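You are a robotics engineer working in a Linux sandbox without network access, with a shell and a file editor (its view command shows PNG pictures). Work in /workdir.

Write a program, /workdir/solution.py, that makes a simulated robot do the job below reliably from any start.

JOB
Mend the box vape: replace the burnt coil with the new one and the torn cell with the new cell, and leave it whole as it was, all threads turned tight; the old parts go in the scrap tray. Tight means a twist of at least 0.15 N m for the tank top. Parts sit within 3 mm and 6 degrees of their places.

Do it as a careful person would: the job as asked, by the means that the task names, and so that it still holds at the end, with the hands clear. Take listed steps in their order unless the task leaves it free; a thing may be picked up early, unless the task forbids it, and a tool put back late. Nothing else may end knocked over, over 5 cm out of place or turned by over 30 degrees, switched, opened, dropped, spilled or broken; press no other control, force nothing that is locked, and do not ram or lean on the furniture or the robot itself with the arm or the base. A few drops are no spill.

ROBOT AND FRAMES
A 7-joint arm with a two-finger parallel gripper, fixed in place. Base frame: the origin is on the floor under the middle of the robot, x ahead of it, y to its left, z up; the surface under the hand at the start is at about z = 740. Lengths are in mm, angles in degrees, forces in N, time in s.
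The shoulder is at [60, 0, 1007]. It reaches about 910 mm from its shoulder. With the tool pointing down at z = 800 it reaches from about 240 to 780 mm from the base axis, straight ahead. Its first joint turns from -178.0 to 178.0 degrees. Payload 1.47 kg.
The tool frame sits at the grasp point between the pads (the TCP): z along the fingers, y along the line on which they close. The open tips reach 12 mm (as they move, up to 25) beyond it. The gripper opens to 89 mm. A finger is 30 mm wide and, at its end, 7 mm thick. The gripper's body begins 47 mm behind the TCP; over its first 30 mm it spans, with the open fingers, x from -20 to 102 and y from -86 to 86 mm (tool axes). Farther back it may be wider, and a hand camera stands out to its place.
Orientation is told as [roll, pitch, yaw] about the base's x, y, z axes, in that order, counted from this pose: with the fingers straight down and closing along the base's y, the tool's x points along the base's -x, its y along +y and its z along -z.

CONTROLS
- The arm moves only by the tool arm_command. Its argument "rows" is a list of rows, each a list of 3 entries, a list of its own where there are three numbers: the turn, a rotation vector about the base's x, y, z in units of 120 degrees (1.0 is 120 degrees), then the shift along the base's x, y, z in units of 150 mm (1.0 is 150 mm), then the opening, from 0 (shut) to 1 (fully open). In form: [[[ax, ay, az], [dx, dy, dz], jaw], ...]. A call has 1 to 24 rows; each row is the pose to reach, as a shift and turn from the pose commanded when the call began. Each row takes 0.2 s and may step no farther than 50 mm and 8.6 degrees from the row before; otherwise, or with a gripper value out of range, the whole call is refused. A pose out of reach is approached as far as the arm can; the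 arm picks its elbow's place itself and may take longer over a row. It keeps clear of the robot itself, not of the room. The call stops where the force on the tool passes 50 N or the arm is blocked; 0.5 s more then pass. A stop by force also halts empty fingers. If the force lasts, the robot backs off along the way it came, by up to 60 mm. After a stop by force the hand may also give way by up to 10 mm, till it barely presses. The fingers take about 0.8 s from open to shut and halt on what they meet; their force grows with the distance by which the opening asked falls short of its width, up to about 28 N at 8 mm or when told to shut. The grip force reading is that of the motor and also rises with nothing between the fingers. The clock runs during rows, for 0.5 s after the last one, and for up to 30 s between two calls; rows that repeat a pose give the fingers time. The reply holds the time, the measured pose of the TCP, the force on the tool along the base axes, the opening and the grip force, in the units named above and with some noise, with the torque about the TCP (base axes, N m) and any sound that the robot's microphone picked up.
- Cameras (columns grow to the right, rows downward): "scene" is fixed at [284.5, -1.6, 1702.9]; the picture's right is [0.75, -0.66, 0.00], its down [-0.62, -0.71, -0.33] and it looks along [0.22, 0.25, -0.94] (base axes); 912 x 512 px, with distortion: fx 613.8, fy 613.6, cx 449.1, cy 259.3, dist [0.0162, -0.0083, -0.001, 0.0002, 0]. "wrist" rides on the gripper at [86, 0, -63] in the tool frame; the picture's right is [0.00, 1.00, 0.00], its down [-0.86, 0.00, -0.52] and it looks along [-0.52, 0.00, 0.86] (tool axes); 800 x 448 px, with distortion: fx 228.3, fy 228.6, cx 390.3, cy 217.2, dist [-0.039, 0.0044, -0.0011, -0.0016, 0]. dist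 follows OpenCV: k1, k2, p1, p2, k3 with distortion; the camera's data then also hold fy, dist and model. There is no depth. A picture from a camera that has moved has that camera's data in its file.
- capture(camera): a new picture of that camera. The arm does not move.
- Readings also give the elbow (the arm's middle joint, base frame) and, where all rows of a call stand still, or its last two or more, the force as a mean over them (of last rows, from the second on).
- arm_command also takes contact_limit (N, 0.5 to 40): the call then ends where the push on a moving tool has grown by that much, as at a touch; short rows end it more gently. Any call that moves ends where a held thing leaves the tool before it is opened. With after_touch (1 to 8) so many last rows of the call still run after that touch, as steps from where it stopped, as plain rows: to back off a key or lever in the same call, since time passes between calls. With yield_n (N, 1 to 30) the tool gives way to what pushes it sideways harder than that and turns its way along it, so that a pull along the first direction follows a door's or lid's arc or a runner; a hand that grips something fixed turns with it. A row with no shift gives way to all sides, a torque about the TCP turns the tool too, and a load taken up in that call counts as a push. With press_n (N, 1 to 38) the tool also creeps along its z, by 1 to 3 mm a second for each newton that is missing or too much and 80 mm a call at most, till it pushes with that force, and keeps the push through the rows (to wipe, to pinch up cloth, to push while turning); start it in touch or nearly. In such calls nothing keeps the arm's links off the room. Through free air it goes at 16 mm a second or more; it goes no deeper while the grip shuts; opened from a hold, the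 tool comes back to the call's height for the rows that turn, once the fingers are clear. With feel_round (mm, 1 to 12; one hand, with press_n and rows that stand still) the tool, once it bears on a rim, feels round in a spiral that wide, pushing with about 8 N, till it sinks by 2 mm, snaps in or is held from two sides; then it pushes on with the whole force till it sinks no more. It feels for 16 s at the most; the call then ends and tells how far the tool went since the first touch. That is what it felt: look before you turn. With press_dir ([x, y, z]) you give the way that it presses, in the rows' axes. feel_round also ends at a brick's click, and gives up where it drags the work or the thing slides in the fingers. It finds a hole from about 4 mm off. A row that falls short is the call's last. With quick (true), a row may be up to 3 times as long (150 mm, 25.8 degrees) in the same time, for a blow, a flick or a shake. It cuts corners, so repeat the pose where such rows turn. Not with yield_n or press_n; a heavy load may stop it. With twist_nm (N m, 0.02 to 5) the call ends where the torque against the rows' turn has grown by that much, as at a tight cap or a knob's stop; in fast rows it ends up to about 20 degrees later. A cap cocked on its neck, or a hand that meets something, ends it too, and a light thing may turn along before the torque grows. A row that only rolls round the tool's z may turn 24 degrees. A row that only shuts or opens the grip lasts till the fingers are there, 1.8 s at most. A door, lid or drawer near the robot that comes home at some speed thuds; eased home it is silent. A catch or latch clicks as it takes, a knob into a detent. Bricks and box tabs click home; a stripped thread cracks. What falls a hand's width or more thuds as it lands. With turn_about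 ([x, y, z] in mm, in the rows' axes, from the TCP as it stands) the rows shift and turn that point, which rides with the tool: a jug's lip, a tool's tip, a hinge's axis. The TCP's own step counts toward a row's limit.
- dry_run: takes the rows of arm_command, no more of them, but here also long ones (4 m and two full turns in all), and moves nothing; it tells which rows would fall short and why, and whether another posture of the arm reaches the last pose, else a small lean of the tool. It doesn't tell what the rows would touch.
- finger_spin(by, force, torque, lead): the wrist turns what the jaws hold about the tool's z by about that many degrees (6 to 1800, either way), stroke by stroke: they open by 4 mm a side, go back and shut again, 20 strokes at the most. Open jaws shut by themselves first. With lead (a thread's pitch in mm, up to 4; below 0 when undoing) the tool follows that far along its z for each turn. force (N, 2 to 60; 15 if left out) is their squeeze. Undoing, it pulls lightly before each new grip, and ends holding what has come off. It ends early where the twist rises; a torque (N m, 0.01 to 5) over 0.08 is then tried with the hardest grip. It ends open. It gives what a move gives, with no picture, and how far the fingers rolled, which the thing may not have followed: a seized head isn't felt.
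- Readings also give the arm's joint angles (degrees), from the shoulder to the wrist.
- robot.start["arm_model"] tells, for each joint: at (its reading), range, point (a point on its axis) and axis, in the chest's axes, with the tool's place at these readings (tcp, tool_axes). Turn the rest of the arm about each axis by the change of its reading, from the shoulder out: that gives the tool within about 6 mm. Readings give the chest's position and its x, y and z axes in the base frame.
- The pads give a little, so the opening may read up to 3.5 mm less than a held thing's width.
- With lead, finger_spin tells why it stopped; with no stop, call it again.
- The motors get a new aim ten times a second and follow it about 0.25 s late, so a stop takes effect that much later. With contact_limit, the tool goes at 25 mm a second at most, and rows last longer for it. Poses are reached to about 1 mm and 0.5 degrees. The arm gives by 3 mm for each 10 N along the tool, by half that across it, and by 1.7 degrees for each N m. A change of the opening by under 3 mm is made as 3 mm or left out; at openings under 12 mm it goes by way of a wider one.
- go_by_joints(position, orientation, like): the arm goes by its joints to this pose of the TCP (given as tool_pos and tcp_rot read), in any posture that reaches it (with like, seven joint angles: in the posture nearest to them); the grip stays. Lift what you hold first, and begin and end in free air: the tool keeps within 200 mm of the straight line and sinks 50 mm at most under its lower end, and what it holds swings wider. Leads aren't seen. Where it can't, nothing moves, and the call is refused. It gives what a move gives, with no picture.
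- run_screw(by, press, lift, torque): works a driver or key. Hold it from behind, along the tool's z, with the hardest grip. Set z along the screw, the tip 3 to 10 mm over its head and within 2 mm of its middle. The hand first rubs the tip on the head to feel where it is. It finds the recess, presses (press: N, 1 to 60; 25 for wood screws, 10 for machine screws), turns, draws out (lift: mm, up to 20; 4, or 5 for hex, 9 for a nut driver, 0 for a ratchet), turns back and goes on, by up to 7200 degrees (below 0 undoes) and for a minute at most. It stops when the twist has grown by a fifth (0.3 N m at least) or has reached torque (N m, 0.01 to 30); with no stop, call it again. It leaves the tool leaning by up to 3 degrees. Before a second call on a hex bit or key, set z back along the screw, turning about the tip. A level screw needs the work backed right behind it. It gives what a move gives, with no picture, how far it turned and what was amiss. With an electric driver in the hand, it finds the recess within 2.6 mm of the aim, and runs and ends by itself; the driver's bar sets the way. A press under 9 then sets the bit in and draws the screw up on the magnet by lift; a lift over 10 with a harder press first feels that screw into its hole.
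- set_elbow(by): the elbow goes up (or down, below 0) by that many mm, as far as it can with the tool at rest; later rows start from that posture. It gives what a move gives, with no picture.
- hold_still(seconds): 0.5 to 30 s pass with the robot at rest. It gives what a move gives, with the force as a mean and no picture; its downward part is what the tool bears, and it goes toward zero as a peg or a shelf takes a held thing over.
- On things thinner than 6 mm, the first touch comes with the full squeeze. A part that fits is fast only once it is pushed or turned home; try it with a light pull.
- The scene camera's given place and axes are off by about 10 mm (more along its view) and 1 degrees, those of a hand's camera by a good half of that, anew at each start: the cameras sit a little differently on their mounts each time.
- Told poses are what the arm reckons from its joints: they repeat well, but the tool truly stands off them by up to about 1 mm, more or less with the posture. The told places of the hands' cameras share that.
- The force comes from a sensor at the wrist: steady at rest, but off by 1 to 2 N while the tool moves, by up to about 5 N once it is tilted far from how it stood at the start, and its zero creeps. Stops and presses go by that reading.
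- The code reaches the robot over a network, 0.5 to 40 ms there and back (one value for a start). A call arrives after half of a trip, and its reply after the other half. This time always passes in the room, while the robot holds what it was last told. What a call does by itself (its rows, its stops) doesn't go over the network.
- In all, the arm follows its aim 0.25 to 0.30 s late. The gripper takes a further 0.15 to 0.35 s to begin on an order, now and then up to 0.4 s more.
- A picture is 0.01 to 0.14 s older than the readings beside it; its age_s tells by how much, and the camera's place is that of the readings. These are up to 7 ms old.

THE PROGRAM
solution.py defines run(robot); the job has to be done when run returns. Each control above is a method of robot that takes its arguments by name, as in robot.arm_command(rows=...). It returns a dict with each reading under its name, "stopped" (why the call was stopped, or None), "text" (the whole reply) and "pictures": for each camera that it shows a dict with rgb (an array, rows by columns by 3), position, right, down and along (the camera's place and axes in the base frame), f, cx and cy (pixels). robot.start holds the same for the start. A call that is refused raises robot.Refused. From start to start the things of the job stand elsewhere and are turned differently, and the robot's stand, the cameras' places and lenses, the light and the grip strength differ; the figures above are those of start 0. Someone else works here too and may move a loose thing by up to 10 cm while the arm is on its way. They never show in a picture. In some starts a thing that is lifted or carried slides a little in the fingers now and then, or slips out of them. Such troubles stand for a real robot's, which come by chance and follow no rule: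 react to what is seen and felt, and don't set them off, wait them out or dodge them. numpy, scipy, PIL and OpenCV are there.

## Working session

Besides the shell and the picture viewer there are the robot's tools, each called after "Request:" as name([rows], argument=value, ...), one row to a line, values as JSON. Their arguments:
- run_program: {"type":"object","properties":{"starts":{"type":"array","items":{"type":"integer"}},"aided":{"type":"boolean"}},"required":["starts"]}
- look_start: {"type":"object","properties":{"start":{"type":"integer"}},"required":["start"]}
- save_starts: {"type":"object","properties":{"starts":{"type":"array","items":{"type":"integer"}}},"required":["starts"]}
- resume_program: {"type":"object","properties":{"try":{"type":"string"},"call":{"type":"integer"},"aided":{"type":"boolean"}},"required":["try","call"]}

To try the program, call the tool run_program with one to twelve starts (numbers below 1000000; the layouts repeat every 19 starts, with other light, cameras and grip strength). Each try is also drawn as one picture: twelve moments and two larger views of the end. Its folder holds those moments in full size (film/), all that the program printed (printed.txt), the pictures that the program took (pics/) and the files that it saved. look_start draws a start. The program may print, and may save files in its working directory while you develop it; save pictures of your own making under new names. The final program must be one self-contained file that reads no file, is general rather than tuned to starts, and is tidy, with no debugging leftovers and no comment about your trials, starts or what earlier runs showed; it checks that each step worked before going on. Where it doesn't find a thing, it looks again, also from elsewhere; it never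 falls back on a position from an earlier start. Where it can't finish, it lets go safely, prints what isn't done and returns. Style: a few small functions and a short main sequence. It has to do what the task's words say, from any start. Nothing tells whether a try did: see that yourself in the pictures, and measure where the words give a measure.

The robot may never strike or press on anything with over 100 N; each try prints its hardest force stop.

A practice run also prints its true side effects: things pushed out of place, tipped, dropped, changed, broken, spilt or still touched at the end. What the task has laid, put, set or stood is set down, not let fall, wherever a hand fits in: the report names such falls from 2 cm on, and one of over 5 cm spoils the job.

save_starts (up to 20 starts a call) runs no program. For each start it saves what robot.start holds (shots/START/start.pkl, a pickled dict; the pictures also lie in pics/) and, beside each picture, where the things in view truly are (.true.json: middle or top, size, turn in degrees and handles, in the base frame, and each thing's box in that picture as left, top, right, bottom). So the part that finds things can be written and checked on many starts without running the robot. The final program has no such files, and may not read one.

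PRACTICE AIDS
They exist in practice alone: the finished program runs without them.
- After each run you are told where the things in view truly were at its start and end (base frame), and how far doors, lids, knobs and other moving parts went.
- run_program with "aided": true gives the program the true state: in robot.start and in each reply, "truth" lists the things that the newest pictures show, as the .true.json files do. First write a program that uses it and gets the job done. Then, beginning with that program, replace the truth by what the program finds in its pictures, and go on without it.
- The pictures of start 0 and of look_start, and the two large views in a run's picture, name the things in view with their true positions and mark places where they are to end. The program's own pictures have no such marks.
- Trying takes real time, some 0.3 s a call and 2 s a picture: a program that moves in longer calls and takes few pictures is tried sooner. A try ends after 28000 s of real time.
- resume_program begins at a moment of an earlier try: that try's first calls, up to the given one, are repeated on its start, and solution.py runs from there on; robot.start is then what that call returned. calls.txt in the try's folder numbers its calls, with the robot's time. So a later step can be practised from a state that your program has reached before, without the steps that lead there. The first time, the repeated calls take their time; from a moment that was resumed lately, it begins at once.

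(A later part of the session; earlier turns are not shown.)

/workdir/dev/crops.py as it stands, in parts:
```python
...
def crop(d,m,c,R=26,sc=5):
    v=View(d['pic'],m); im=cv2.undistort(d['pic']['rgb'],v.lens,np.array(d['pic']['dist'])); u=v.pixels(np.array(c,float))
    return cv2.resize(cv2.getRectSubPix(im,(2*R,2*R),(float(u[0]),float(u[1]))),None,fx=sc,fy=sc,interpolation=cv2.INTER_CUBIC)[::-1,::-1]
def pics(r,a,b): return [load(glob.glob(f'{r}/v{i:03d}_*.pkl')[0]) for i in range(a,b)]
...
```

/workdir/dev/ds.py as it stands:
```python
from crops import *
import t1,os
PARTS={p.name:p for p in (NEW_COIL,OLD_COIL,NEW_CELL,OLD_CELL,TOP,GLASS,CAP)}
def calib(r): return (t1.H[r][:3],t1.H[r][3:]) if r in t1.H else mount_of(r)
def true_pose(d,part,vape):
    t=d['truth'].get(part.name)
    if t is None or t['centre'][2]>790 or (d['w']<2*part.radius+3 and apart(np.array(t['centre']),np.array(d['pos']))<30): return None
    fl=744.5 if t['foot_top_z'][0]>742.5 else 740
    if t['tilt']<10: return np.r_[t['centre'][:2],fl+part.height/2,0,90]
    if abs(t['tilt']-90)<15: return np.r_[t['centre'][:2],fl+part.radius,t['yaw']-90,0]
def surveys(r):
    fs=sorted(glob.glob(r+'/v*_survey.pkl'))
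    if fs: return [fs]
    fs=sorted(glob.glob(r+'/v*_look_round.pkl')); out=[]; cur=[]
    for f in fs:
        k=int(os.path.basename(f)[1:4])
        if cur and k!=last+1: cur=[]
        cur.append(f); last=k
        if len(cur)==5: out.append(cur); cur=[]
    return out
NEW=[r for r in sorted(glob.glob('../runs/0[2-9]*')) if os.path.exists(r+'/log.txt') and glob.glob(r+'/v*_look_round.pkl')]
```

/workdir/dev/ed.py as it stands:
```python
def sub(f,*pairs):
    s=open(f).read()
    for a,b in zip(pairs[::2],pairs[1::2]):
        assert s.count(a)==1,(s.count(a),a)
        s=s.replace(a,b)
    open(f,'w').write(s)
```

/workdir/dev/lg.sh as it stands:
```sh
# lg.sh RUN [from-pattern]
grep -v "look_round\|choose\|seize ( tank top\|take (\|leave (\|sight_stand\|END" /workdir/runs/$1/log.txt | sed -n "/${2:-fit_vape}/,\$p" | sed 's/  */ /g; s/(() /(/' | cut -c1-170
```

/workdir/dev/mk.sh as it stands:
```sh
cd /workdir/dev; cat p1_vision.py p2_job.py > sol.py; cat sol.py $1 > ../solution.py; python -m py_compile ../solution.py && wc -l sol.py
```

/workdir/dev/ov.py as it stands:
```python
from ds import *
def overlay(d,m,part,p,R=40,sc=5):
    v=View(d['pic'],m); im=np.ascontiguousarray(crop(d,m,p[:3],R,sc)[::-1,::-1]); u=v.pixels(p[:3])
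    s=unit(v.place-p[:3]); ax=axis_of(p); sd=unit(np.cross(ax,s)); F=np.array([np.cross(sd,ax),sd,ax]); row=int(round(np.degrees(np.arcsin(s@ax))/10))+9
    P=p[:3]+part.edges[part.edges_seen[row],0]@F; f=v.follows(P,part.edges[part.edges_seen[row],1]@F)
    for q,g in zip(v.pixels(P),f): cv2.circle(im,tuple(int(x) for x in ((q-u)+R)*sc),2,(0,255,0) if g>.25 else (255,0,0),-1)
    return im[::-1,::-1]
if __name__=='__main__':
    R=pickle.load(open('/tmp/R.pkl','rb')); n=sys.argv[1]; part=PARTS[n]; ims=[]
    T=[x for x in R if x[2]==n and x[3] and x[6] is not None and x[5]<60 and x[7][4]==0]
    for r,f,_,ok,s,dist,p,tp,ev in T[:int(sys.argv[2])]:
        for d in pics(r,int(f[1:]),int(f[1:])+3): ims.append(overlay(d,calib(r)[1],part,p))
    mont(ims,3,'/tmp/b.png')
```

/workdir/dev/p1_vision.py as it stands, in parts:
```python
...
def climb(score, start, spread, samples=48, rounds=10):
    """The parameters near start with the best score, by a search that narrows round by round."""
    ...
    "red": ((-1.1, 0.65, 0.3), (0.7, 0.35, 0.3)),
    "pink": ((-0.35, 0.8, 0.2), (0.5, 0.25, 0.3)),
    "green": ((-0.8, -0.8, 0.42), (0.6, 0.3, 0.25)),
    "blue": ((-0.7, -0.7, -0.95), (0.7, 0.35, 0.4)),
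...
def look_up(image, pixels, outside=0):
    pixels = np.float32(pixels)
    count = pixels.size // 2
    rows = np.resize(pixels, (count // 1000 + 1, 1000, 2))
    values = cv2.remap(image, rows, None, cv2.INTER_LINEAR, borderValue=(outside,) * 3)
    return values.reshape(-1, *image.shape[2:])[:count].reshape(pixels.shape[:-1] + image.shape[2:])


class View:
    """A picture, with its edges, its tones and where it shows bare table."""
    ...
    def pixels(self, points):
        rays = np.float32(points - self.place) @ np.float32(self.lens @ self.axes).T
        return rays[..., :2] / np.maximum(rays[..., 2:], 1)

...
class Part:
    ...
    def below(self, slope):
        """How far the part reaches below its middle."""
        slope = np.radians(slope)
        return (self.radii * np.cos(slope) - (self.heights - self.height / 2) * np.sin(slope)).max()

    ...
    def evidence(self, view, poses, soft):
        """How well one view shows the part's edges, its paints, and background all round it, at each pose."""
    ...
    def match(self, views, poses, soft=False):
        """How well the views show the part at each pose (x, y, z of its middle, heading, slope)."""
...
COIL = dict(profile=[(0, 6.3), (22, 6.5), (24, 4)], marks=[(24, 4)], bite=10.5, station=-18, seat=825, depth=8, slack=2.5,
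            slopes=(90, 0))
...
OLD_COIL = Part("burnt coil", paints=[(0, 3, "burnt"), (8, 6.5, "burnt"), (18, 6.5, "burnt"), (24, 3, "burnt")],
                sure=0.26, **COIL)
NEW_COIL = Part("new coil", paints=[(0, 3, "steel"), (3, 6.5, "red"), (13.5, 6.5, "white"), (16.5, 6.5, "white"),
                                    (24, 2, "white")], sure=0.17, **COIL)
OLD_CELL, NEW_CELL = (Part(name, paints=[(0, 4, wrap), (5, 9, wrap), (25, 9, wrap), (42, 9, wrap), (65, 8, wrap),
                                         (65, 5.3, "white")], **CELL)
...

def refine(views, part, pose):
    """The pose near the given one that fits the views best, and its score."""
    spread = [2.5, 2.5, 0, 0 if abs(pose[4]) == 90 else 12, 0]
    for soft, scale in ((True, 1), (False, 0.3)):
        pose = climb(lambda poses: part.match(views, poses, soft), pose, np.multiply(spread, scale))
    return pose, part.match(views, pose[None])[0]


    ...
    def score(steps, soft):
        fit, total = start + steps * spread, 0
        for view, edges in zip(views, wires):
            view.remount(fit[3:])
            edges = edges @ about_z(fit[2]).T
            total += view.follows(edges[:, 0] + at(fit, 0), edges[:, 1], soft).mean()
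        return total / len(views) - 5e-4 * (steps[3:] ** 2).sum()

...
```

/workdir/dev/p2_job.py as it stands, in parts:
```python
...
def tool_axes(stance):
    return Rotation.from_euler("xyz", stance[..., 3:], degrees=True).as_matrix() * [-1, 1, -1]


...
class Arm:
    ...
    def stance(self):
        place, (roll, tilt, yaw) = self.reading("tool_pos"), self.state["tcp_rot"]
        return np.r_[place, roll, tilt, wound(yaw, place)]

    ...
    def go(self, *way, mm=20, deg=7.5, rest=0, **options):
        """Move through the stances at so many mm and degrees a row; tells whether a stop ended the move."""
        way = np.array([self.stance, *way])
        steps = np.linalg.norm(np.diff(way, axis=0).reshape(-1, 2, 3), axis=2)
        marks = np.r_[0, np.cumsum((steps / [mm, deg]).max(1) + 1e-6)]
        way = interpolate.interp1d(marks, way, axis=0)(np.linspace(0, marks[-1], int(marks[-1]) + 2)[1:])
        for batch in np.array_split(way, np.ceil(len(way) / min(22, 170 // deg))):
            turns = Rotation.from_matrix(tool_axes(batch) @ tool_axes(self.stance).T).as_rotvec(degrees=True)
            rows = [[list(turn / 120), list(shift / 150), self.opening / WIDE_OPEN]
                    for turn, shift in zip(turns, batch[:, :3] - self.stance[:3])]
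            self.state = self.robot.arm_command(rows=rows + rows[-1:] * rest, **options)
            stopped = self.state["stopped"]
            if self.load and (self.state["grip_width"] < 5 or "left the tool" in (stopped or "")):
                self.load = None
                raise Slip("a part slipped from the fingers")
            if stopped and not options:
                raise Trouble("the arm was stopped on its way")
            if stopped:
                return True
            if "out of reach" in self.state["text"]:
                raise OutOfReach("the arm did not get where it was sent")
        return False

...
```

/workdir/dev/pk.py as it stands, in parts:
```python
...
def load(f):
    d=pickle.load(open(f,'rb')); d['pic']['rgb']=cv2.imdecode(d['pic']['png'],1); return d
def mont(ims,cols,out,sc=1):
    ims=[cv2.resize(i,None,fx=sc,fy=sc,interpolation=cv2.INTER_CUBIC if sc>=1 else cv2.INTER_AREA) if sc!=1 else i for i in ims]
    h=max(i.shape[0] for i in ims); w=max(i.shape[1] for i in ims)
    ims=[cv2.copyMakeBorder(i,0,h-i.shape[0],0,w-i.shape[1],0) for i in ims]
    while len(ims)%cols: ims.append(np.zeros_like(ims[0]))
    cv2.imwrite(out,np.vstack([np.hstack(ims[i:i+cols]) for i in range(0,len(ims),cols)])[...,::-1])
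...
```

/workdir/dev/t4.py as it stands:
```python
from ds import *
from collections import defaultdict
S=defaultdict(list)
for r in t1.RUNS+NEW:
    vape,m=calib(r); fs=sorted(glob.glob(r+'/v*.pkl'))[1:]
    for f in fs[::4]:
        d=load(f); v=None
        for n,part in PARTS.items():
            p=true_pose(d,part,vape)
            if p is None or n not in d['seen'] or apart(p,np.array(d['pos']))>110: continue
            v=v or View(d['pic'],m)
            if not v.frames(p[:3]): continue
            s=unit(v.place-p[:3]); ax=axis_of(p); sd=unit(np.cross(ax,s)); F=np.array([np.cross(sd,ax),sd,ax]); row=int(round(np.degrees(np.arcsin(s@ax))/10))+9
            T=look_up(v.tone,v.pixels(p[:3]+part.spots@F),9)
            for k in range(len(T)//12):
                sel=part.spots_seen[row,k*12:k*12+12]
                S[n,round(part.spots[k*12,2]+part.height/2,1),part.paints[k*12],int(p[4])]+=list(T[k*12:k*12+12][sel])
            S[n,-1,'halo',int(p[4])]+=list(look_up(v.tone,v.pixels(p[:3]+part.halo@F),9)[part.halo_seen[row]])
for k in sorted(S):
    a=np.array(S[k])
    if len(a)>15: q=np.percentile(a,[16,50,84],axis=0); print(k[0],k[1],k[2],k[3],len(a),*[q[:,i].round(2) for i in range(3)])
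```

Request:
run_program(starts=[39,40,43,45,47,48,54], aided=true)

```text
start 39: the program ran to its end; ended at 921 s after 547 calls; force stops 0; side effects: none; picture: runs/034_start39/film.png
truly, at the start (base frame, mm): new coil middle [610.0, 147.0, 752.0], turned 69.0 degrees; tank glass middle [670.0, 93.0, 845.0], turned -90.0 degrees; new cell middle [724.0, 302.0, 772.0], turned -52.0 degrees; tank top middle [670.0, 93.0, 853.0], turned -90.0 degrees; drip tip middle [670.0, 93.0, 878.0], turned -90.0 degrees; cell cap middle [670.0, 57.0, 831.0], turned -90.0 degrees; scrap top [660.0, -115.0, 744.0], turned -90.0 degrees; spares holder middle [640.0, 245.0, 753.0], turned -90.0 degrees
truly, at the end (base frame, mm): tank glass middle [670.0, 93.0, 845.0], turned -110.0 degrees; tank top middle [670.0, 93.0, 853.0], turned 114.0 degrees; drip tip middle [670.0, 93.0, 878.0], turned 114.0 degrees; cell cap middle [670.0, 57.0, 831.0], turned 29.0 degrees; burnt coil middle [654.0, -106.0, 756.0], turned 70.0 degrees; torn cell middle [638.0, -75.0, 776.0], turned -86.0 degrees; scrap top [660.0, -115.0, 744.0], turned -90.0 degrees; scrap tray middle [660.0, -115.0, 750.0], turned -90.0 degrees; box vape middle [670.0, 75.0, 790.0], turned -90.0 degrees; vape leaflet middle [889.0, 84.0, 873.0], turned -100.0 degrees; thumb nut middle [650.0, -290.0, 747.0], turned -90.0 degrees; thumb nut middle [710.0, -290.0, 747.0], turned -90.0 degrees; thumb nut middle [590.0, -290.0, 747.0], turned -90.0 degrees; thumb nut middle [770.0, -290.0, 747.0], turned -90.0 degrees; bearing bar middle [635.0, -360.0, 747.0], turned -90.0 degrees; spares holder middle [640.0, 245.0, 753.0], turned -90.0 degrees
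Stopped: the torn cell was not found. Not done: check that the torn cell is in the tray

start 40: the program ran to its end; ended at 876 s after 525 calls; force stops 0; side effects: none; picture: runs/034_start40/film.png
truly, at the start (base frame, mm): new coil middle [617.0, 287.0, 752.0], turned -41.0 degrees; tank glass middle [570.0, 193.0, 845.0], turned -90.0 degrees; new cell middle [701.0, 387.0, 772.0], turned 18.0 degrees; tank top middle [570.0, 193.0, 853.0], turned -90.0 degrees; drip tip middle [570.0, 193.0, 878.0], turned -90.0 degrees; cell cap middle [570.0, 157.0, 831.0], turned -90.0 degrees; scrap top [560.0, -15.0, 744.0], turned -90.0 degrees; box vape middle [570.0, 175.0, 790.0], turned -90.0 degrees; scrap tray middle [560.0, -15.0, 750.0], turned -90.0 degrees
truly, at the end (base frame, mm): tank glass middle [570.0, 193.0, 845.0], turned -75.0 degrees; tank top middle [570.0, 193.0, 853.0], turned 117.0 degrees; drip tip middle [570.0, 193.0, 878.0], turned 117.0 degrees; cell cap middle [570.0, 157.0, 831.0], turned -21.0 degrees; burnt coil middle [566.0, -1.0, 756.0], turned -99.0 degrees; torn cell middle [534.0, 14.0, 776.0], turned -93.0 degrees; scrap top [560.0, -15.0, 744.0], turned -90.0 degrees; vape leaflet middle [793.0, 111.0, 873.0], turned -88.0 degrees; box vape middle [570.0, 175.0, 790.0], turned -90.0 degrees; scrap tray middle [560.0, -15.0, 750.0], turned -90.0 degrees; thumb nut middle [670.0, -190.0, 747.0], turned -90.0 degrees; spares holder middle [540.0, 345.0, 753.0], turned -90.0 degrees; mill hopper middle [670.0, -295.0, 761.0], turned -90.0 degrees; bearing bar middle [535.0, -315.0, 747.0], turned -90.0 degrees
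Stopped: the torn cell was not found. Not done: check that the torn cell is in the tray

start 43: the program ran to its end; ended at 381 s after 221 calls; force stops 0; side effects: none; picture: runs/034_start43/film.png
truly, at the start (base frame, mm): new coil middle [467.0, 354.0, 752.0], turned -69.0 degrees; tank glass middle [620.0, 193.0, 845.0], turned -90.0 degrees; new cell middle [701.0, 294.0, 772.0], turned 166.0 degrees; tank top middle [620.0, 193.0, 853.0], turned -90.0 degrees; drip tip middle [620.0, 193.0, 878.0], turned -90.0 degrees; cell cap middle [620.0, 157.0, 831.0], turned -90.0 degrees; scrap top [610.0, -15.0, 744.0], turned -90.0 degrees; thumb nut middle [540.0, -190.0, 747.0], turned -90.0 degrees; scrap tray middle [610.0, -15.0, 750.0], turned -90.0 degrees; thumb nut middle [600.0, -190.0, 747.0], turned -90.0 degrees
truly, at the end (base frame, mm): new coil middle [467.0, 354.0, 752.0], turned -69.0 degrees; tank glass middle [510.0, 108.0, 755.0], turned -106.0 degrees; new cell middle [701.0, 294.0, 772.0], turned 166.0 degrees; tank top middle [527.0, 188.0, 760.0], turned 24.0 degrees; drip tip middle [527.0, 188.0, 785.0], turned 24.0 degrees; cell cap middle [620.0, 157.0, 831.0], turned -90.0 degrees; burnt coil middle [610.0, 61.0, 753.0], turned 20.0 degrees; scrap top [610.0, -15.0, 744.0], turned -90.0 degrees; scrap tray middle [610.0, -15.0, 750.0], turned -90.0 degrees; box vape middle [620.0, 175.0, 790.0], turned -90.0 degrees; vape leaflet middle [876.0, 182.0, 873.0], turned -88.0 degrees; thumb nut middle [660.0, -190.0, 747.0], turned -90.0 degrees; thumb nut middle [720.0, -190.0, 747.0], turned -90.0 degrees; thumb nut middle [600.0, -190.0, 747.0], turned -90.0 degrees; thumb nut middle [540.0, -190.0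, 747.0], turned -90.0 degrees; bearing bar middle [585.0, -260.0, 747.0], turned -90.0 degrees
Stopped: the burnt coil was not found. Not done: scrap the burnt coil; fit the new coil; fit the glass; fit the tank top; turn it tight; pull off the cell cap; scrap the torn cell; fit the new cell; fit the cell cap; press it home; check that the burnt coil is in the tray; check that the torn cell is in the tray

start 45: the program ran to its end; ended at 431 s after 246 calls; force stops 0; side effects: none; picture: runs/034_start45/film.png
truly, at the start (base frame, mm): new coil middle [394.0, 144.0, 752.0], turned 48.0 degrees; tank glass middle [570.0, 93.0, 845.0], turned -90.0 degrees; new cell middle [507.0, -82.0, 772.0], turned -104.0 degrees; tank top middle [570.0, 93.0, 853.0], turned -90.0 degrees; drip tip middle [570.0, 93.0, 878.0], turned -90.0 degrees; cell cap middle [570.0, 57.0, 831.0], turned -90.0 degrees; scrap top [488.0, 99.0, 744.0], turned -87.0 degrees; thumb nut middle [490.0, -290.0, 747.0], turned -90.0 degrees
truly, at the end (base frame, mm): tank glass middle [570.0, 93.0, 845.0], turned -52.0 degrees; new cell middle [507.0, -82.0, 772.0], turned -104.0 degrees; tank top middle [570.0, 93.0, 855.0], turned -163.0 degrees; drip tip middle [570.0, 93.0, 879.0], turned -162.0 degrees; cell cap middle [570.0, 57.0, 831.0], turned -91.0 degrees; burnt coil middle [490.0, 90.0, 756.0], turned 150.0 degrees; scrap top [488.0, 99.0, 744.0], turned -87.0 degrees; box vape middle [570.0, 75.0, 790.0], turned -91.0 degrees; scrap tray middle [488.0, 99.0, 750.0], turned -87.0 degrees; spares holder middle [540.0, 245.0, 753.0], turned -90.0 degrees; vape leaflet middle [847.0, -42.0, 873.0], turned -83.0 degrees; thumb nut middle [550.0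, -290.0, 747.0], turned -90.0 degrees; thumb nut middle [610.0, -290.0, 747.0], turned -90.0 degrees; thumb nut middle [490.0, -290.0, 747.0], turned -90.0 degrees; thumb nut middle [670.0, -290.0, 747.0], turned -90.0 degrees
Stopped: row 1 steps farther than a row can; nothing moved. Not done: turn it tight; pull off the cell cap; scrap the torn cell; fit the new cell; fit the cell cap; press it home; check that the burnt coil is in the tray; check that the torn cell is in the tray

start 47: the program ran to its end; ended at 929 s after 566 calls; force stops 0; side effects: none; picture: runs/034_start47/film.png
truly, at the start (base frame, mm): new coil middle [433.0, 336.0, 746.0], turned -100.0 degrees; tank glass middle [620.0, 293.0, 845.0], turned -90.0 degrees; new cell middle [643.0, 353.0, 772.0], turned 132.0 degrees; tank top middle [620.0, 293.0, 853.0], turned -90.0 degrees; drip tip middle [620.0, 293.0, 878.0], turned -90.0 degrees; cell cap middle [620.0, 257.0, 831.0], turned -90.0 degrees; scrap top [610.0, 85.0, 744.0], turned -90.0 degrees; thumb nut middle [540.0, -90.0, 747.0], turned -90.0 degrees; thumb nut middle [600.0, -90.0, 747.0], turned -90.0 degrees; scrap tray middle [610.0, 85.0, 750.0], turned -90.0 degrees; bearing bar middle [585.0, -160.0, 747.0], turned -90.0 degrees
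truly, at the end (base frame, mm): tank glass middle [620.0, 292.0, 845.0], turned -60.0 degrees; tank top middle [620.0, 293.0, 853.0], turned 108.0 degrees; drip tip middle [620.0, 293.0, 878.0], turned 108.0 degrees; cell cap middle [620.0, 257.0, 831.0], turned 70.0 degrees; burnt coil middle [613.0, 106.0, 756.0], turned 30.0 degrees; torn cell middle [611.0, 58.0, 776.0], turned -92.0 degrees; scrap top [611.0, 85.0, 744.0], turned -90.0 degrees; scrap tray middle [611.0, 85.0, 750.0], turned -90.0 degrees; thumb nut middle [600.0, -90.0, 747.0], turned -90.0 degrees; box vape middle [620.0, 275.0, 790.0], turned -90.0 degrees; thumb nut middle [540.0, -90.0, 747.0], turned -90.0 degrees; thumb nut middle [660.0, -90.0, 747.0], turned -90.0 degrees; thumb nut middle [720.0, -90.0, 747.0], turned -90.0 degrees; bearing bar middle [585.0, -160.0, 747.0], turned -90.0 degrees; vape leaflet middle [847.0, 237.0, 873.0], turned -83.0 degrees; spares holder middle [471.0, 325.0, 753.0], turned -100.0 degrees
The vape is mended and the old parts are in the scrap tray.

start 48: the program ran to its end; ended at 407 s after 242 calls; force stops 0; side effects: none; picture: runs/034_start48/film.png
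truly, at the start (base frame, mm): new coil middle [657.0, 270.0, 752.0], turned -120.0 degrees; tank glass middle [670.0, 193.0, 845.0], turned -90.0 degrees; new cell middle [562.0, 289.0, 777.0], turned -103.0 degrees; tank top middle [670.0, 193.0, 853.0], turned -90.0 degrees; drip tip middle [670.0, 193.0, 878.0], turned -90.0 degrees; cell cap middle [670.0, 157.0, 831.0], turned -90.0 degrees; scrap top [660.0, -15.0, 744.0], turned -90.0 degrees; thumb nut middle [590.0, -190.0, 747.0], turned -90.0 degrees; scrap tray middle [660.0, -15.0, 750.0], turned -90.0 degrees; thumb nut middle [650.0, -190.0, 747.0], turned -90.0 degrees; box vape middle [670.0, 175.0, 790.0], turned -90.0 degrees
truly, at the end (base frame, mm): tank glass middle [671.0, 193.0, 845.0], turned -85.0 degrees; new cell middle [562.0, 289.0, 777.0], turned -103.0 degrees; tank top middle [670.0, 193.0, 853.0], turned -47.0 degrees; drip tip middle [670.0, 193.0, 878.0], turned -47.0 degrees; cell cap middle [670.0, 157.0, 831.0], turned -91.0 degrees; burnt coil middle [658.0, -6.0, 756.0], turned 82.0 degrees; scrap top [660.0, -15.0, 744.0], turned -90.0 degrees; box vape middle [670.0, 175.0, 790.0], turned -91.0 degrees; spares holder middle [578.0, 291.0, 753.0], turned -63.0 degrees; vape leaflet middle [923.0, 109.0, 873.0], turned -108.0 degrees; scrap tray middle [660.0, -15.0, 750.0], turned -90.0 degrees; thumb nut middle [650.0, -190.0, 747.0], turned -90.0 degrees; thumb nut middle [710.0, -190.0, 747.0], turned -90.0 degrees; thumb nut middle [590.0, -190.0, 747.0], turned -90.0 degrees; thumb nut middle [770.0, -190.0, 747.0], turned -90.0 degrees
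Stopped: row 1 steps farther than a row can; nothing moved. Not done: turn it tight; pull off the cell cap; scrap the torn cell; fit the new cell; fit the cell cap; press it home; check that the burnt coil is in the tray; check that the torn cell is in the tray

start 54: the program ran to its end; ended at 986 s after 565 calls; force stops 0; side effects: none; picture: runs/034_start54/film.png
truly, at the start (base frame, mm): new coil middle [620.0, 344.0, 752.0], turned 152.0 degrees; tank glass middle [570.0, 293.0, 845.0], turned -90.0 degrees; new cell middle [417.0, 335.0, 749.0], turned -55.0 degrees; tank top middle [570.0, 293.0, 853.0], turned -90.0 degrees; drip tip middle [570.0, 293.0, 878.0], turned -90.0 degrees; cell cap middle [570.0, 257.0, 831.0], turned -90.0 degrees; scrap top [560.0, 85.0, 744.0], turned -90.0 degrees; thumb nut middle [490.0, -90.0, 747.0], turned -90.0 degrees; side frame middle [535.0, -275.0, 775.0], turned -90.0 degrees; bearing bar middle [535.0, -160.0, 747.0], turned -90.0 degrees; bearing bar middle [535.0, -215.0, 747.0], turned -90.0 degrees; thumb nut middle [550.0, -90.0, 747.0], turned -90.0 degrees; side frame middle [535.0, -335.0, 775.0], turned -90.0 degrees
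truly, at the end (base frame, mm): tank glass middle [570.0, 293.0, 845.0], turned -89.0 degrees; tank top middle [570.0, 293.0, 853.0], turned -146.0 degrees; drip tip middle [570.0, 293.0, 878.0], turned -146.0 degrees; cell cap middle [570.0, 257.0, 831.0], turned 49.0 degrees; burnt coil middle [560.0, 91.0, 756.0], turned -10.0 degrees; torn cell middle [576.0, 122.0, 776.0], turned -62.0 degrees; scrap top [560.0, 85.0, 744.0], turned -90.0 degrees; scrap tray middle [560.0, 85.0, 750.0], turned -90.0 degrees; box vape middle [570.0, 275.0, 790.0], turned -90.0 degrees; vape leaflet middle [792.0, 230.0, 873.0], turned -102.0 degrees; thumb nut middle [550.0, -90.0, 747.0], turned -90.0 degrees; thumb nut middle [610.0, -90.0, 747.0], turned -90.0 degrees; thumb nut middle [490.0, -90.0, 747.0], turned -90.0 degrees; spares holder middle [480.0, 381.0, 753.0], turned -72.0 degrees; thumb nut middle [670.0, -90.0, 747.0], turned -90.0 degrees; bearing bar middle [535.0, -160.0, 747.0], turned -90.0 degrees
The vape is mended and the old parts are in the scrap tray.
```

```bash
cd /workdir/dev; sed -i 's/grep -v "look_round/grep -v "touch (.*= False\\|look_round/' lg.sh; sh lg.sh 034_start39 "check_scrap" | head -12; sh lg.sh 034_start43 "bring ( burnt" | head -24;  python - <<'E'
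import pickle
for r in ('45','48'):
  T=pickle.load(open(f'../runs/034_start{r}/trace.pkl','rb'))
  for t in T[-9:]: print(t[:6],t[7],t[8])
E
```

```text
#451 t=756.3 v78 >> check_scrap ( burnt coil)
#463 t=773.6 v83 search (burnt coil [140]) = ([ 653.5 -105.7 756. 0. 90. ] 0.30) err [-0.5 0.3 0. ] tilt 0
#463 t=773.6 v83 >> check_scrap ( torn cell)
#473 t=787.6 v88 search (torn cell [352]) = ([636.8 -74.1 776.5 0. 90. ] 0.16) err [-1.2 0.9 0.5] tilt 0
#473 t=787.6 v88 search (torn cell [2282]) = ([ 778. -350. 749. 319.3 0. ] 0.03) err [ 140. -275. -27.] tilt 0
#483 t=806.4 v93 search (torn cell [260]) = ([657.2 269.8 749. 91.1 0. ] 0.02) err [ 19.2 344.8 -27. ] tilt 0
#483 t=806.4 v93 search (torn cell [1017]) = ([624.7 265.9 749. 86.2 0. ] 0.02) err [-13.3 340.9 -27. ] tilt 0
#493 t=822.9 v98 search (torn cell [50]) = ([459.2 199.2 749. -1. 0. ] 0.01) err [-178.8 274.2 -27. ] tilt 0
#493 t=822.9 v98 search (torn cell [1189]) = ([ 649.9 -107.1 753. 293. 0. ] 0.23) err [ 11.9 -32.1 -23. ] tilt 0
#503 t=841.1 v103 search (torn cell [92]) = ([614.6 -98.9 753. 237.3 0. ] 0.02) err [-23.4 -23.9 -23. ] tilt 0
#503 t=841.1 v103 search (torn cell [2144]) = ([621.8 239.5 753. 88.5 0. ] 0.03) err [-16.2 314.5 -23. ] tilt 0
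#504 t=846.4 v103 >> swing_to ( [496.1 -62.6 -0. ] 320.00)
#113 t=195.8 v22 >> bring ( burnt coil put)
#131 t=228.7 v27 seize ( burnt coil [620.2 192.8 837. 0. 90. ]) = True w 12.7 [ 0. -0. 23.4]
#132 t=229.7 v27 >> put ( burnt coil)
#135 t=235.7 v27 STOP stopped in row 6: the held thing left the tool; the commanded pose is now the measured one [609.6, 51.1, 823.3] [-0.5, 0.5, 0.0]
#135 t=235.7 v27 LOST burnt coil [610.0, 61.0, 753.0] tilt 34 tcp [609.6 51.1 823.3]
#147 t=254.5 v32 search (burnt coil [308]) = ([605.6 61.6 746.5 29.9 0. ] 0.17) err [-4.4 0.6 -6.5] tilt 34
#147 t=254.5 v32 search (burnt coil [2323]) = ([582.4 331.4 750.5 31.6 0. ] 0.13) err [-27.6 270.4 -2.5] tilt 34
#157 t=272.2 v37 search (burnt coil [555]) = ([587.1 312.1 756. 0. 90. ] 0.12) err [-22.9 251.1 3. ] tilt 34
#157 t=272.2 v37 search (burnt coil [1091]) = ([637.4 52.9 746.5 347.6 0. ] 0.11) err [27.4 -8.1 -6.5] tilt 34
#167 t=287.2 v42 search (burnt coil [256]) = ([591.5 374.1 756. 0. 90. ] 0.06) err [-18.5 313.1 3. ] tilt 34
#167 t=287.2 v42 search (burnt coil [758]) = ([573.8 55.3 750.5 186.6 0. ] 0.07) err [-36.2 -5.7 -2.5] tilt 34
#177 t=303.4 v47 search (burnt coil [50]) = ([432.7 299.3 746.5 130.8 0. ] 0.00) err [-177.3 238.3 -6.5] tilt 34
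#177 t=303.4 v47 search (burnt coil [900]) = ([572.6 60.7 750.5 0.1 0. ] 0.10) err [-37.4 -0.3 -2.5] tilt 34
#187 t=320.2 v52 search (burnt coil [49]) = ([420.3 46.6 746.5 44.9 0. ] 0.00) err [-189.7 -14.4 -6.5] tilt 34
#187 t=320.2 v52 search (burnt coil [1531]) = ([582. 55.3 750.5 186.8 0. ] 0.10) err [-28. -5.7 -2.5] tilt 34
#194 t=334.1 v55 >> swing_to ( [497.4 -50.6 -0. ] 252.69)
#200 t=344.2 v57 search (burnt coil [269]) = ([574.2 -75.1 746.5 2.3 0. ] 0.08) err [ -35.8 -136.1 -6.5] tilt 34
#200 t=344.2 v57 search (burnt coil [1685]) = ([574.2 -75.1 746.5 2.3 0. ] 0.08) err [ -35.8 -136.1 -6.5] tilt 34
#210 t=361.6 v62 search (burnt coil [51]) = ([814.2 289. 752. 0. 90. ] 0.02) err [204.2 228. -1. ] tilt 34
#210 t=361.6 v62 search (burnt coil [792]) = ([636.7 43.7 746.5 189.4 0. ] 0.11) err [ 26.7 -17.3 -6.5] tilt 34
#220 t=378.0 v67 search (burnt coil [51]) = ([815.7 69.6 746.5 192.6 0. ] 0.01) err [205.7 8.6 -6.5] tilt 34
#220 t=378.0 v67 search (burnt coil [1910]) = ([ 601.5 -177.1 746.5 352.8 0. ] 0.11) err [ -8.5 -238.1 -6.5] tilt 34
#221 t=380.6 v67 LAST time: 380.6 | tool_pos: [669.1, 35.5, 930.0] | tcp_rot: [0.1, -0.4, -31.5] | ft_force: [0.1, 0.5, -0.1] | mean force: [0.18, 0.62, -0.11] | moment: 
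(237, 'arm_command', 418.6, [571.7, 91.3, 889.0], [-0.3, -0.1, -20.7], 43.6) [0.0, 0.03, 0.01] [23.4, 14.7, -14.1, 112.3, 4.1, 53.6, -152.0]
(238, 'arm_command', 419.4, [571.1, 92.8, 888.0], [-0.3, -0.1, -20.9], 43.6) [0.01, -0.01, 0.0] [23.5, 14.7, -14.1, 112.5, 4.1, 53.4, -151.6]
(239, 'arm_command', 420.7, [571.2, 92.1, 888.8], [0.0, -0.2, -20.9], 30.4) [0.03, 0.01, 0.01] [23.4, 14.5, -14.0, 112.7, 4.2, 53.2, -151.8]
(240, 'arm_command', 421.5, [571.3, 92.1, 888.8], [0.0, -0.2, -20.9], 30.4) [0.04, 0.02, 0.01] [23.4, 14.5, -14.0, 112.7, 4.2, 53.2, -151.8]
(241, 'arm_command', 423.5, [570.8, 92.3, 888.6], [0.0, -0.1, -171.1], 30.4) [0.01, 0.1, 0.03] [39.7, 16.5, -31.7, 112.3, 10.7, 54.1, -6.2]
(242, 'arm_command', 425.4, [571.9, 93.1, 888.1], [0.1, -0.3, 39.4], 30.4) [-0.07, 0.03, 0.01] [61.0, 23.9, -56.3, 111.8, 24.1, 56.6, 133.9]
(243, 'arm_command', 427.2, [571.8, 93.2, 888.1], [0.0, -0.3, 39.4], 43.9) [0.0, 0.01, 0.01] [61.1, 23.9, -56.4, 111.8, 24.1, 56.6, 134.1]
(244, 'arm_command', 429.3, [571.8, 91.8, 886.4], [0.1, -0.1, -170.9], 43.9) [0.02, 0.0, 0.02] [40.0, 16.9, -32.1, 112.3, 10.9, 53.9, -6.6]
(245, 'arm_command', 431.0, [571.6, 92.1, 930.5], [0.1, -0.1, -170.8], 43.9) [0.0, 0.0, -0.02] [40.3, 13.4, -32.5, 108.8, 8.1, 60.2, -4.8]
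(233, 'arm_command', 395.0, [669.8, 190.7, 885.3], [-0.5, -0.1, -14.3], 44.3) [0.03, -0.01, 0.0] [-1.2, 40.6, 27.3, 76.9, -19.4, 67.2, -137.8]
(234, 'arm_command', 395.7, [670.9, 191.6, 887.6], [0.0, 0.2, -14.4], 44.3) [0.01, -0.06, -0.01] [-1.3, 40.9, 27.4, 76.1, -18.9, 67.7, -138.1]
(235, 'arm_command', 397.3, [670.8, 191.4, 887.7], [0.0, 0.2, -14.1], 30.5) [0.05, -0.07, -0.01] [-1.4, 40.9, 27.5, 76.2, -18.9, 67.7, -138.3]
(236, 'arm_command', 398.0, [670.7, 191.8, 887.7], [-0.1, 0.1, -14.2], 30.5) [-0.01, -0.06, 0.0] [-1.3, 40.8, 27.4, 76.2, -19.0, 67.7, -138.1]
(237, 'arm_command', 399.9, [670.2, 191.3, 887.8], [0.2, 0.2, -164.5], 30.5) [0.0, -0.04, -0.02] [16.8, 37.4, 1.0, 77.5, -0.9, 64.9, 2.5]
(238, 'arm_command', 401.9, [671.2, 191.6, 887.6], [0.2, 0.1, 46.2], 30.5) [0.01, 0.01, 0.03] [35.7, 40.9, -27.0, 75.9, 18.9, 67.8, 141.0]
(239, 'arm_command', 403.8, [670.9, 191.6, 887.6], [0.1, 0.0, 46.1], 44.3) [0.08, -0.03, 0.01] [35.8, 40.7, -27.0, 76.3, 18.8, 67.5, 141.1]
(240, 'arm_command', 405.8, [671.5, 191.5, 885.5], [0.2, 0.0, -163.6], 44.3) [0.03, -0.06, -0.01] [17.2, 37.9, 0.4, 77.0, -0.5, 65.1, 1.3]
(241, 'arm_command', 407.3, [671.1, 192.3, 930.0], [0.1, 0.0, -163.9], 44.3) [0.03, -0.06, 0.0] [17.2, 36.1, 0.4, 72.4, -0.4, 71.4, 1.6]
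```

```bash
cd /workdir/dev; sed -i 's/for r in t1.RUNS+NEW:/for r in (NEW if len(sys.argv)>1 else t1.RUNS+NEW):/; s/fs\[::4\]/fs[::2]/' t4.py; python t4.py new | grep "burnt\|torn\|new c"; cat > t8.py <<'E'
from ov import *
ims=[]
r='../runs/034_start43'; m=calib(r)[1]
for d in pics(r,27,32): ims.append(crop(d,m,d['truth']['burnt coil']['centre'],30,4))
r='../runs/034_start39'; m=calib(r)[1]
for d in pics(r,83,88): ims.append(crop(d,m,d['truth']['torn cell']['centre'],40,3))
mont(ims,5,'/tmp/b.png')
E
python t8.py
```

```text
burnt coil -1 halo 90 1450 [-0.49 -0.25 -0.05] [0.18 0.24 0.3 ] [1.04 1.32 1.5 ]
burnt coil 8.0 burnt 90 252 [-2.25 -1.97 -1.42] [0.48 0.71 0.87] [1.   1.39 1.77]
burnt coil 18.0 burnt 90 122 [-2.46 -2.28 -2.09] [0.56 0.62 0.72] [0.61 0.9  1.14]
burnt coil 24.0 burnt 90 840 [-1.79 -1.56 -1.34] [0.25 0.31 0.36] [0.39 0.54 0.93]
new cell -1 halo 0 1010 [-0.65 -0.38 -0.14] [-0.04 -0.02  0.  ] [-0.02 -0.    0.01]
new cell -1 halo 90 4685 [-0.63 -0.21  0.02] [-0.03 -0.01  0.01] [-0.01  0.    0.02]
new cell 0.0 green 0 72 [-1.39 -1.24 -0.81] [-1.15 -0.78 -0.48] [0.24 0.48 0.76]
new cell 5.0 green 0 126 [-0.87 -0.52 -0.31] [-0.95 -0.78 -0.5 ] [0.29 0.45 0.56]
new cell 5.0 green 90 277 [-1.77 -1.25 -0.65] [-0.9  -0.61 -0.13] [0.13 0.29 0.47]
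new cell 25.0 green 0 126 [-0.9  -0.57 -0.3 ] [-0.98 -0.79 -0.56] [0.33 0.45 0.56]
new cell 25.0 green 90 277 [-1.39 -1.01 -0.6 ] [-0.99 -0.83 -0.38] [0.19 0.42 0.51]
new cell 42.0 green 0 126 [-0.86 -0.53 -0.29] [-0.98 -0.77 -0.56] [0.32 0.45 0.54]
new cell 42.0 green 90 277 [-1.27 -0.92 -0.58] [-1.   -0.86 -0.42] [0.21 0.45 0.52]
new cell 65.0 green 0 77 [-0.69 -0.46 -0.29] [-0.52 -0.3  -0.08] [0.07 0.18 0.33]
new cell 65.0 green 90 1464 [-0.4  -0.1   0.14] [-0.49 -0.26 -0.13] [0.12 0.2  0.33]
new cell 65.0 white 0 72 [-0.43 -0.28 -0.03] [-0.31 -0.15 -0.  ] [0.08 0.14 0.23]
new cell 65.0 white 90 1464 [0.33 0.47 0.61] [-0.02  0.01  0.04] [0.06 0.09 0.11]
new coil -1 halo 0 190 [-0.66 -0.29 -0.05] [-0.01 -0.    0.22] [-0.02 -0.    0.41]
new coil -1 halo 90 2668 [-0.47 -0.25 -0.08] [-0.01 -0.    0.01] [-0.02 -0.01  0.01]
new coil 0.0 steel 0 24 [-1.23 -1.13 -1.06] [0.   0.03 0.1 ] [-0.02  0.05  0.13]
new coil 3.0 red 0 40 [-0.77 -0.39  0.05] [0.27 0.41 0.52] [0.17 0.25 0.42]
new coil 3.0 red 90 433 [-1.15 -0.87 -0.61] [0.06 0.13 0.26] [0.02 0.05 0.11]
new coil 13.5 white 0 40 [0.24 0.44 0.61] [0.03 0.05 0.06] [0.06 0.08 0.1 ]
new coil 13.5 white 90 349 [-0.53 -0.15  0.12] [0.02 0.04 0.06] [0.05 0.07 0.09]
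new coil 16.5 white 0 40 [0.28 0.45 0.62] [0.03 0.04 0.05] [0.06 0.08 0.1 ]
new coil 16.5 white 90 277 [-0.39 -0.03  0.23] [0.02 0.03 0.05] [0.04 0.07 0.09]
new coil 24.0 white 0 24 [-0.54 -0.38 -0.27] [0.03 0.04 0.05] [0.07 0.09 0.09]
new coil 24.0 white 90 1536 [0.4  0.55 0.67] [0.02 0.04 0.06] [0.05 0.08 0.1 ]
torn cell -1 halo 90 1976 [-0.94 -0.37 -0.11] [0.18 0.28 0.37] [0.84 1.27 1.57]
torn cell 5.0 pink 90 98 [-1.46 -0.93 -0.61] [0.59 0.75 0.9 ] [0.65 0.87 1.19]
torn cell 25.0 pink 90 98 [-0.76 -0.53 -0.35] [0.74 0.81 0.9 ] [0.25 0.36 0.49]
torn cell 42.0 pink 90 98 [-0.56 -0.35 -0.11] [0.52 0.78 0.86] [0.11 0.22 0.33]
torn cell 65.0 pink 90 624 [-0.07  0.09  0.24] [0.22 0.32 0.43] [0.01 0.06 0.28]
torn cell 65.0 white 90 624 [0.32 0.4  0.59] [0.02 0.05 0.09] [0.03 0.05 0.08]
```

View /tmp/b.png

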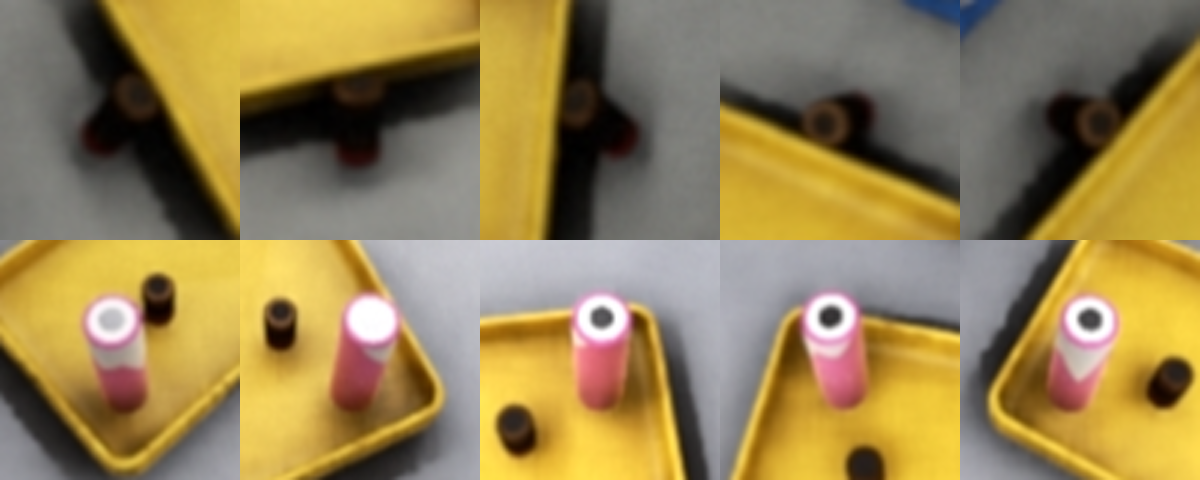

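```bash
cd /workdir/dev; cat > e.py <<'E'
from ed import sub
sub('p1_vision.py',
'''    "pink": ((-0.35, 0.8, 0.2), (0.5, 0.25, 0.3)),
''','''    "pale red": ((-0.7, 0.32, 0.15), (0.6, 0.17, 0.2)),
    "pink": ((-0.55, 0.78, 0.4), (0.6, 0.25, 0.4)),
    "pale pink": ((0.0, 0.38, 0.1), (0.5, 0.18, 0.25)),
    "pale green": ((-0.2, -0.35, 0.2), (0.6, 0.18, 0.2)),
''','(3, 6.5, "red")','(3, 6.5, "pale red")','(65, 8, wrap)','(65, 8, "pale " + wrap)','sure=0.26, **COIL','sure=0.22, **COIL',
'''        slope = np.radians(slope)
        return (self.radii * np.cos(slope) - (self.heights - self.height / 2) * np.sin(slope)).max()''',
'''        slope = np.radians(slope)[..., None]
        return (self.radii * abs(np.cos(slope)) - (self.heights - self.height / 2) * np.sin(slope)).max(-1)''',
'''def refine(views, part, pose):
    """The pose near the given one that fits the views best, and its score."""
    spread = [2.5, 2.5, 0, 0 if abs(pose[4]) == 90 else 12, 0]
    for soft, scale in ((True, 1), (False, 0.3)):
        pose = climb(lambda poses: part.match(views, poses, soft), pose, np.multiply(spread, scale))
    return pose, part.match(views, pose[None])[0]
''','''def refine(views, part, pose, leaning=False):
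    """The pose near the given one and on the same floor that fits the views best, and its score."""
    def resting(poses):
        poses[..., 2] = floor + part.below(poses[..., 4])
        return poses

    floor = pose[2] - part.below(pose[4])
    spread = np.array([4, 4, 0, 30, 25] if leaning else [2.5, 2.5, 0, 0 if abs(pose[4]) == 90 else 12, 0])
    for soft, scale in ((True, 1), (False, 0.3)):
        pose = resting(climb(lambda poses: part.match(views, resting(poses), soft), pose, spread * scale))
    return pose, part.match(views, pose[None])[0]
''')
sub('p2_job.py','''        way = np.array([self.stance, *way])
''','''        start = self.stance
        way = np.array([start, *way])
''','''tool_axes(self.stance).T).as_rotvec''','''tool_axes(start).T).as_rotvec''',
'''batch[:, :3] - self.stance[:3])]
''','''batch[:, :3] - start[:3])]
''','''            stopped = self.state["stopped"]
''','''            start, stopped = batch[-1], self.state["stopped"]
''')
E
python e.py; sh mk.sh; cat > t8.py <<'E'
from ov import *
np.set_printoptions(suppress=True,precision=2,linewidth=200)
r='../runs/034_start43'; m=calib(r)[1]; D=pics(r,27,32); V=[View(d['pic'],m) for d in D]; print(D[-1]['truth']['burnt coil'])
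for p in ([605.6,61.6,746.5,29.9,0],[610,61,752,0,90],[610,61,753,-90,56]):
    p=np.array(p,float); q,s=refine(V,OLD_COIL,p,True); print(q,s,np.array([np.ravel(OLD_COIL.evidence(v,q[None],False)) for v in V]).mean(0))
for v in V: print(look_up(v.tone,v.pixels(np.array([[610,61,753.],[610,55,762],[610,68,744]]))).ravel())
E
python t8.py
```

```text
1030 sol.py
{'name': 'burnt coil', 'centre': [610.0, 61.0, 753.0], 'size': [13.0, 13.0, 24.0], 'yaw': 20.0, 'tilt': 34, 'foot_top_z': [738.0, 768.0]}
[606.84  61.48 751.78  45.54 -47.88] 0.23142458038446298 [0.29 0.47 0.74]
[606.16  59.87 752.95  42.47 134.83] 0.15021613974790127 [0.2  0.48 0.52]
[610.98  60.33 752.91 -93.64  53.17] 0.19047247174496093 [0.32 0.5  0.57]
[-2.67  0.3   0.33 -1.61  0.21  0.31 -2.47  0.8   0.58]
[-2.69  0.13  0.18 -1.46  0.3   0.46 -2.05  0.94  0.67]
[-2.24  0.3   0.26 -1.37  0.25  0.45 -2.22  0.8   0.54]
[-0.92  0.31  0.56 -1.49  0.27  0.44 -2.53  0.43  0.51]
[-1.04  0.38  0.64 -1.29  0.21  0.37 -2.27  0.29  0.29]
```

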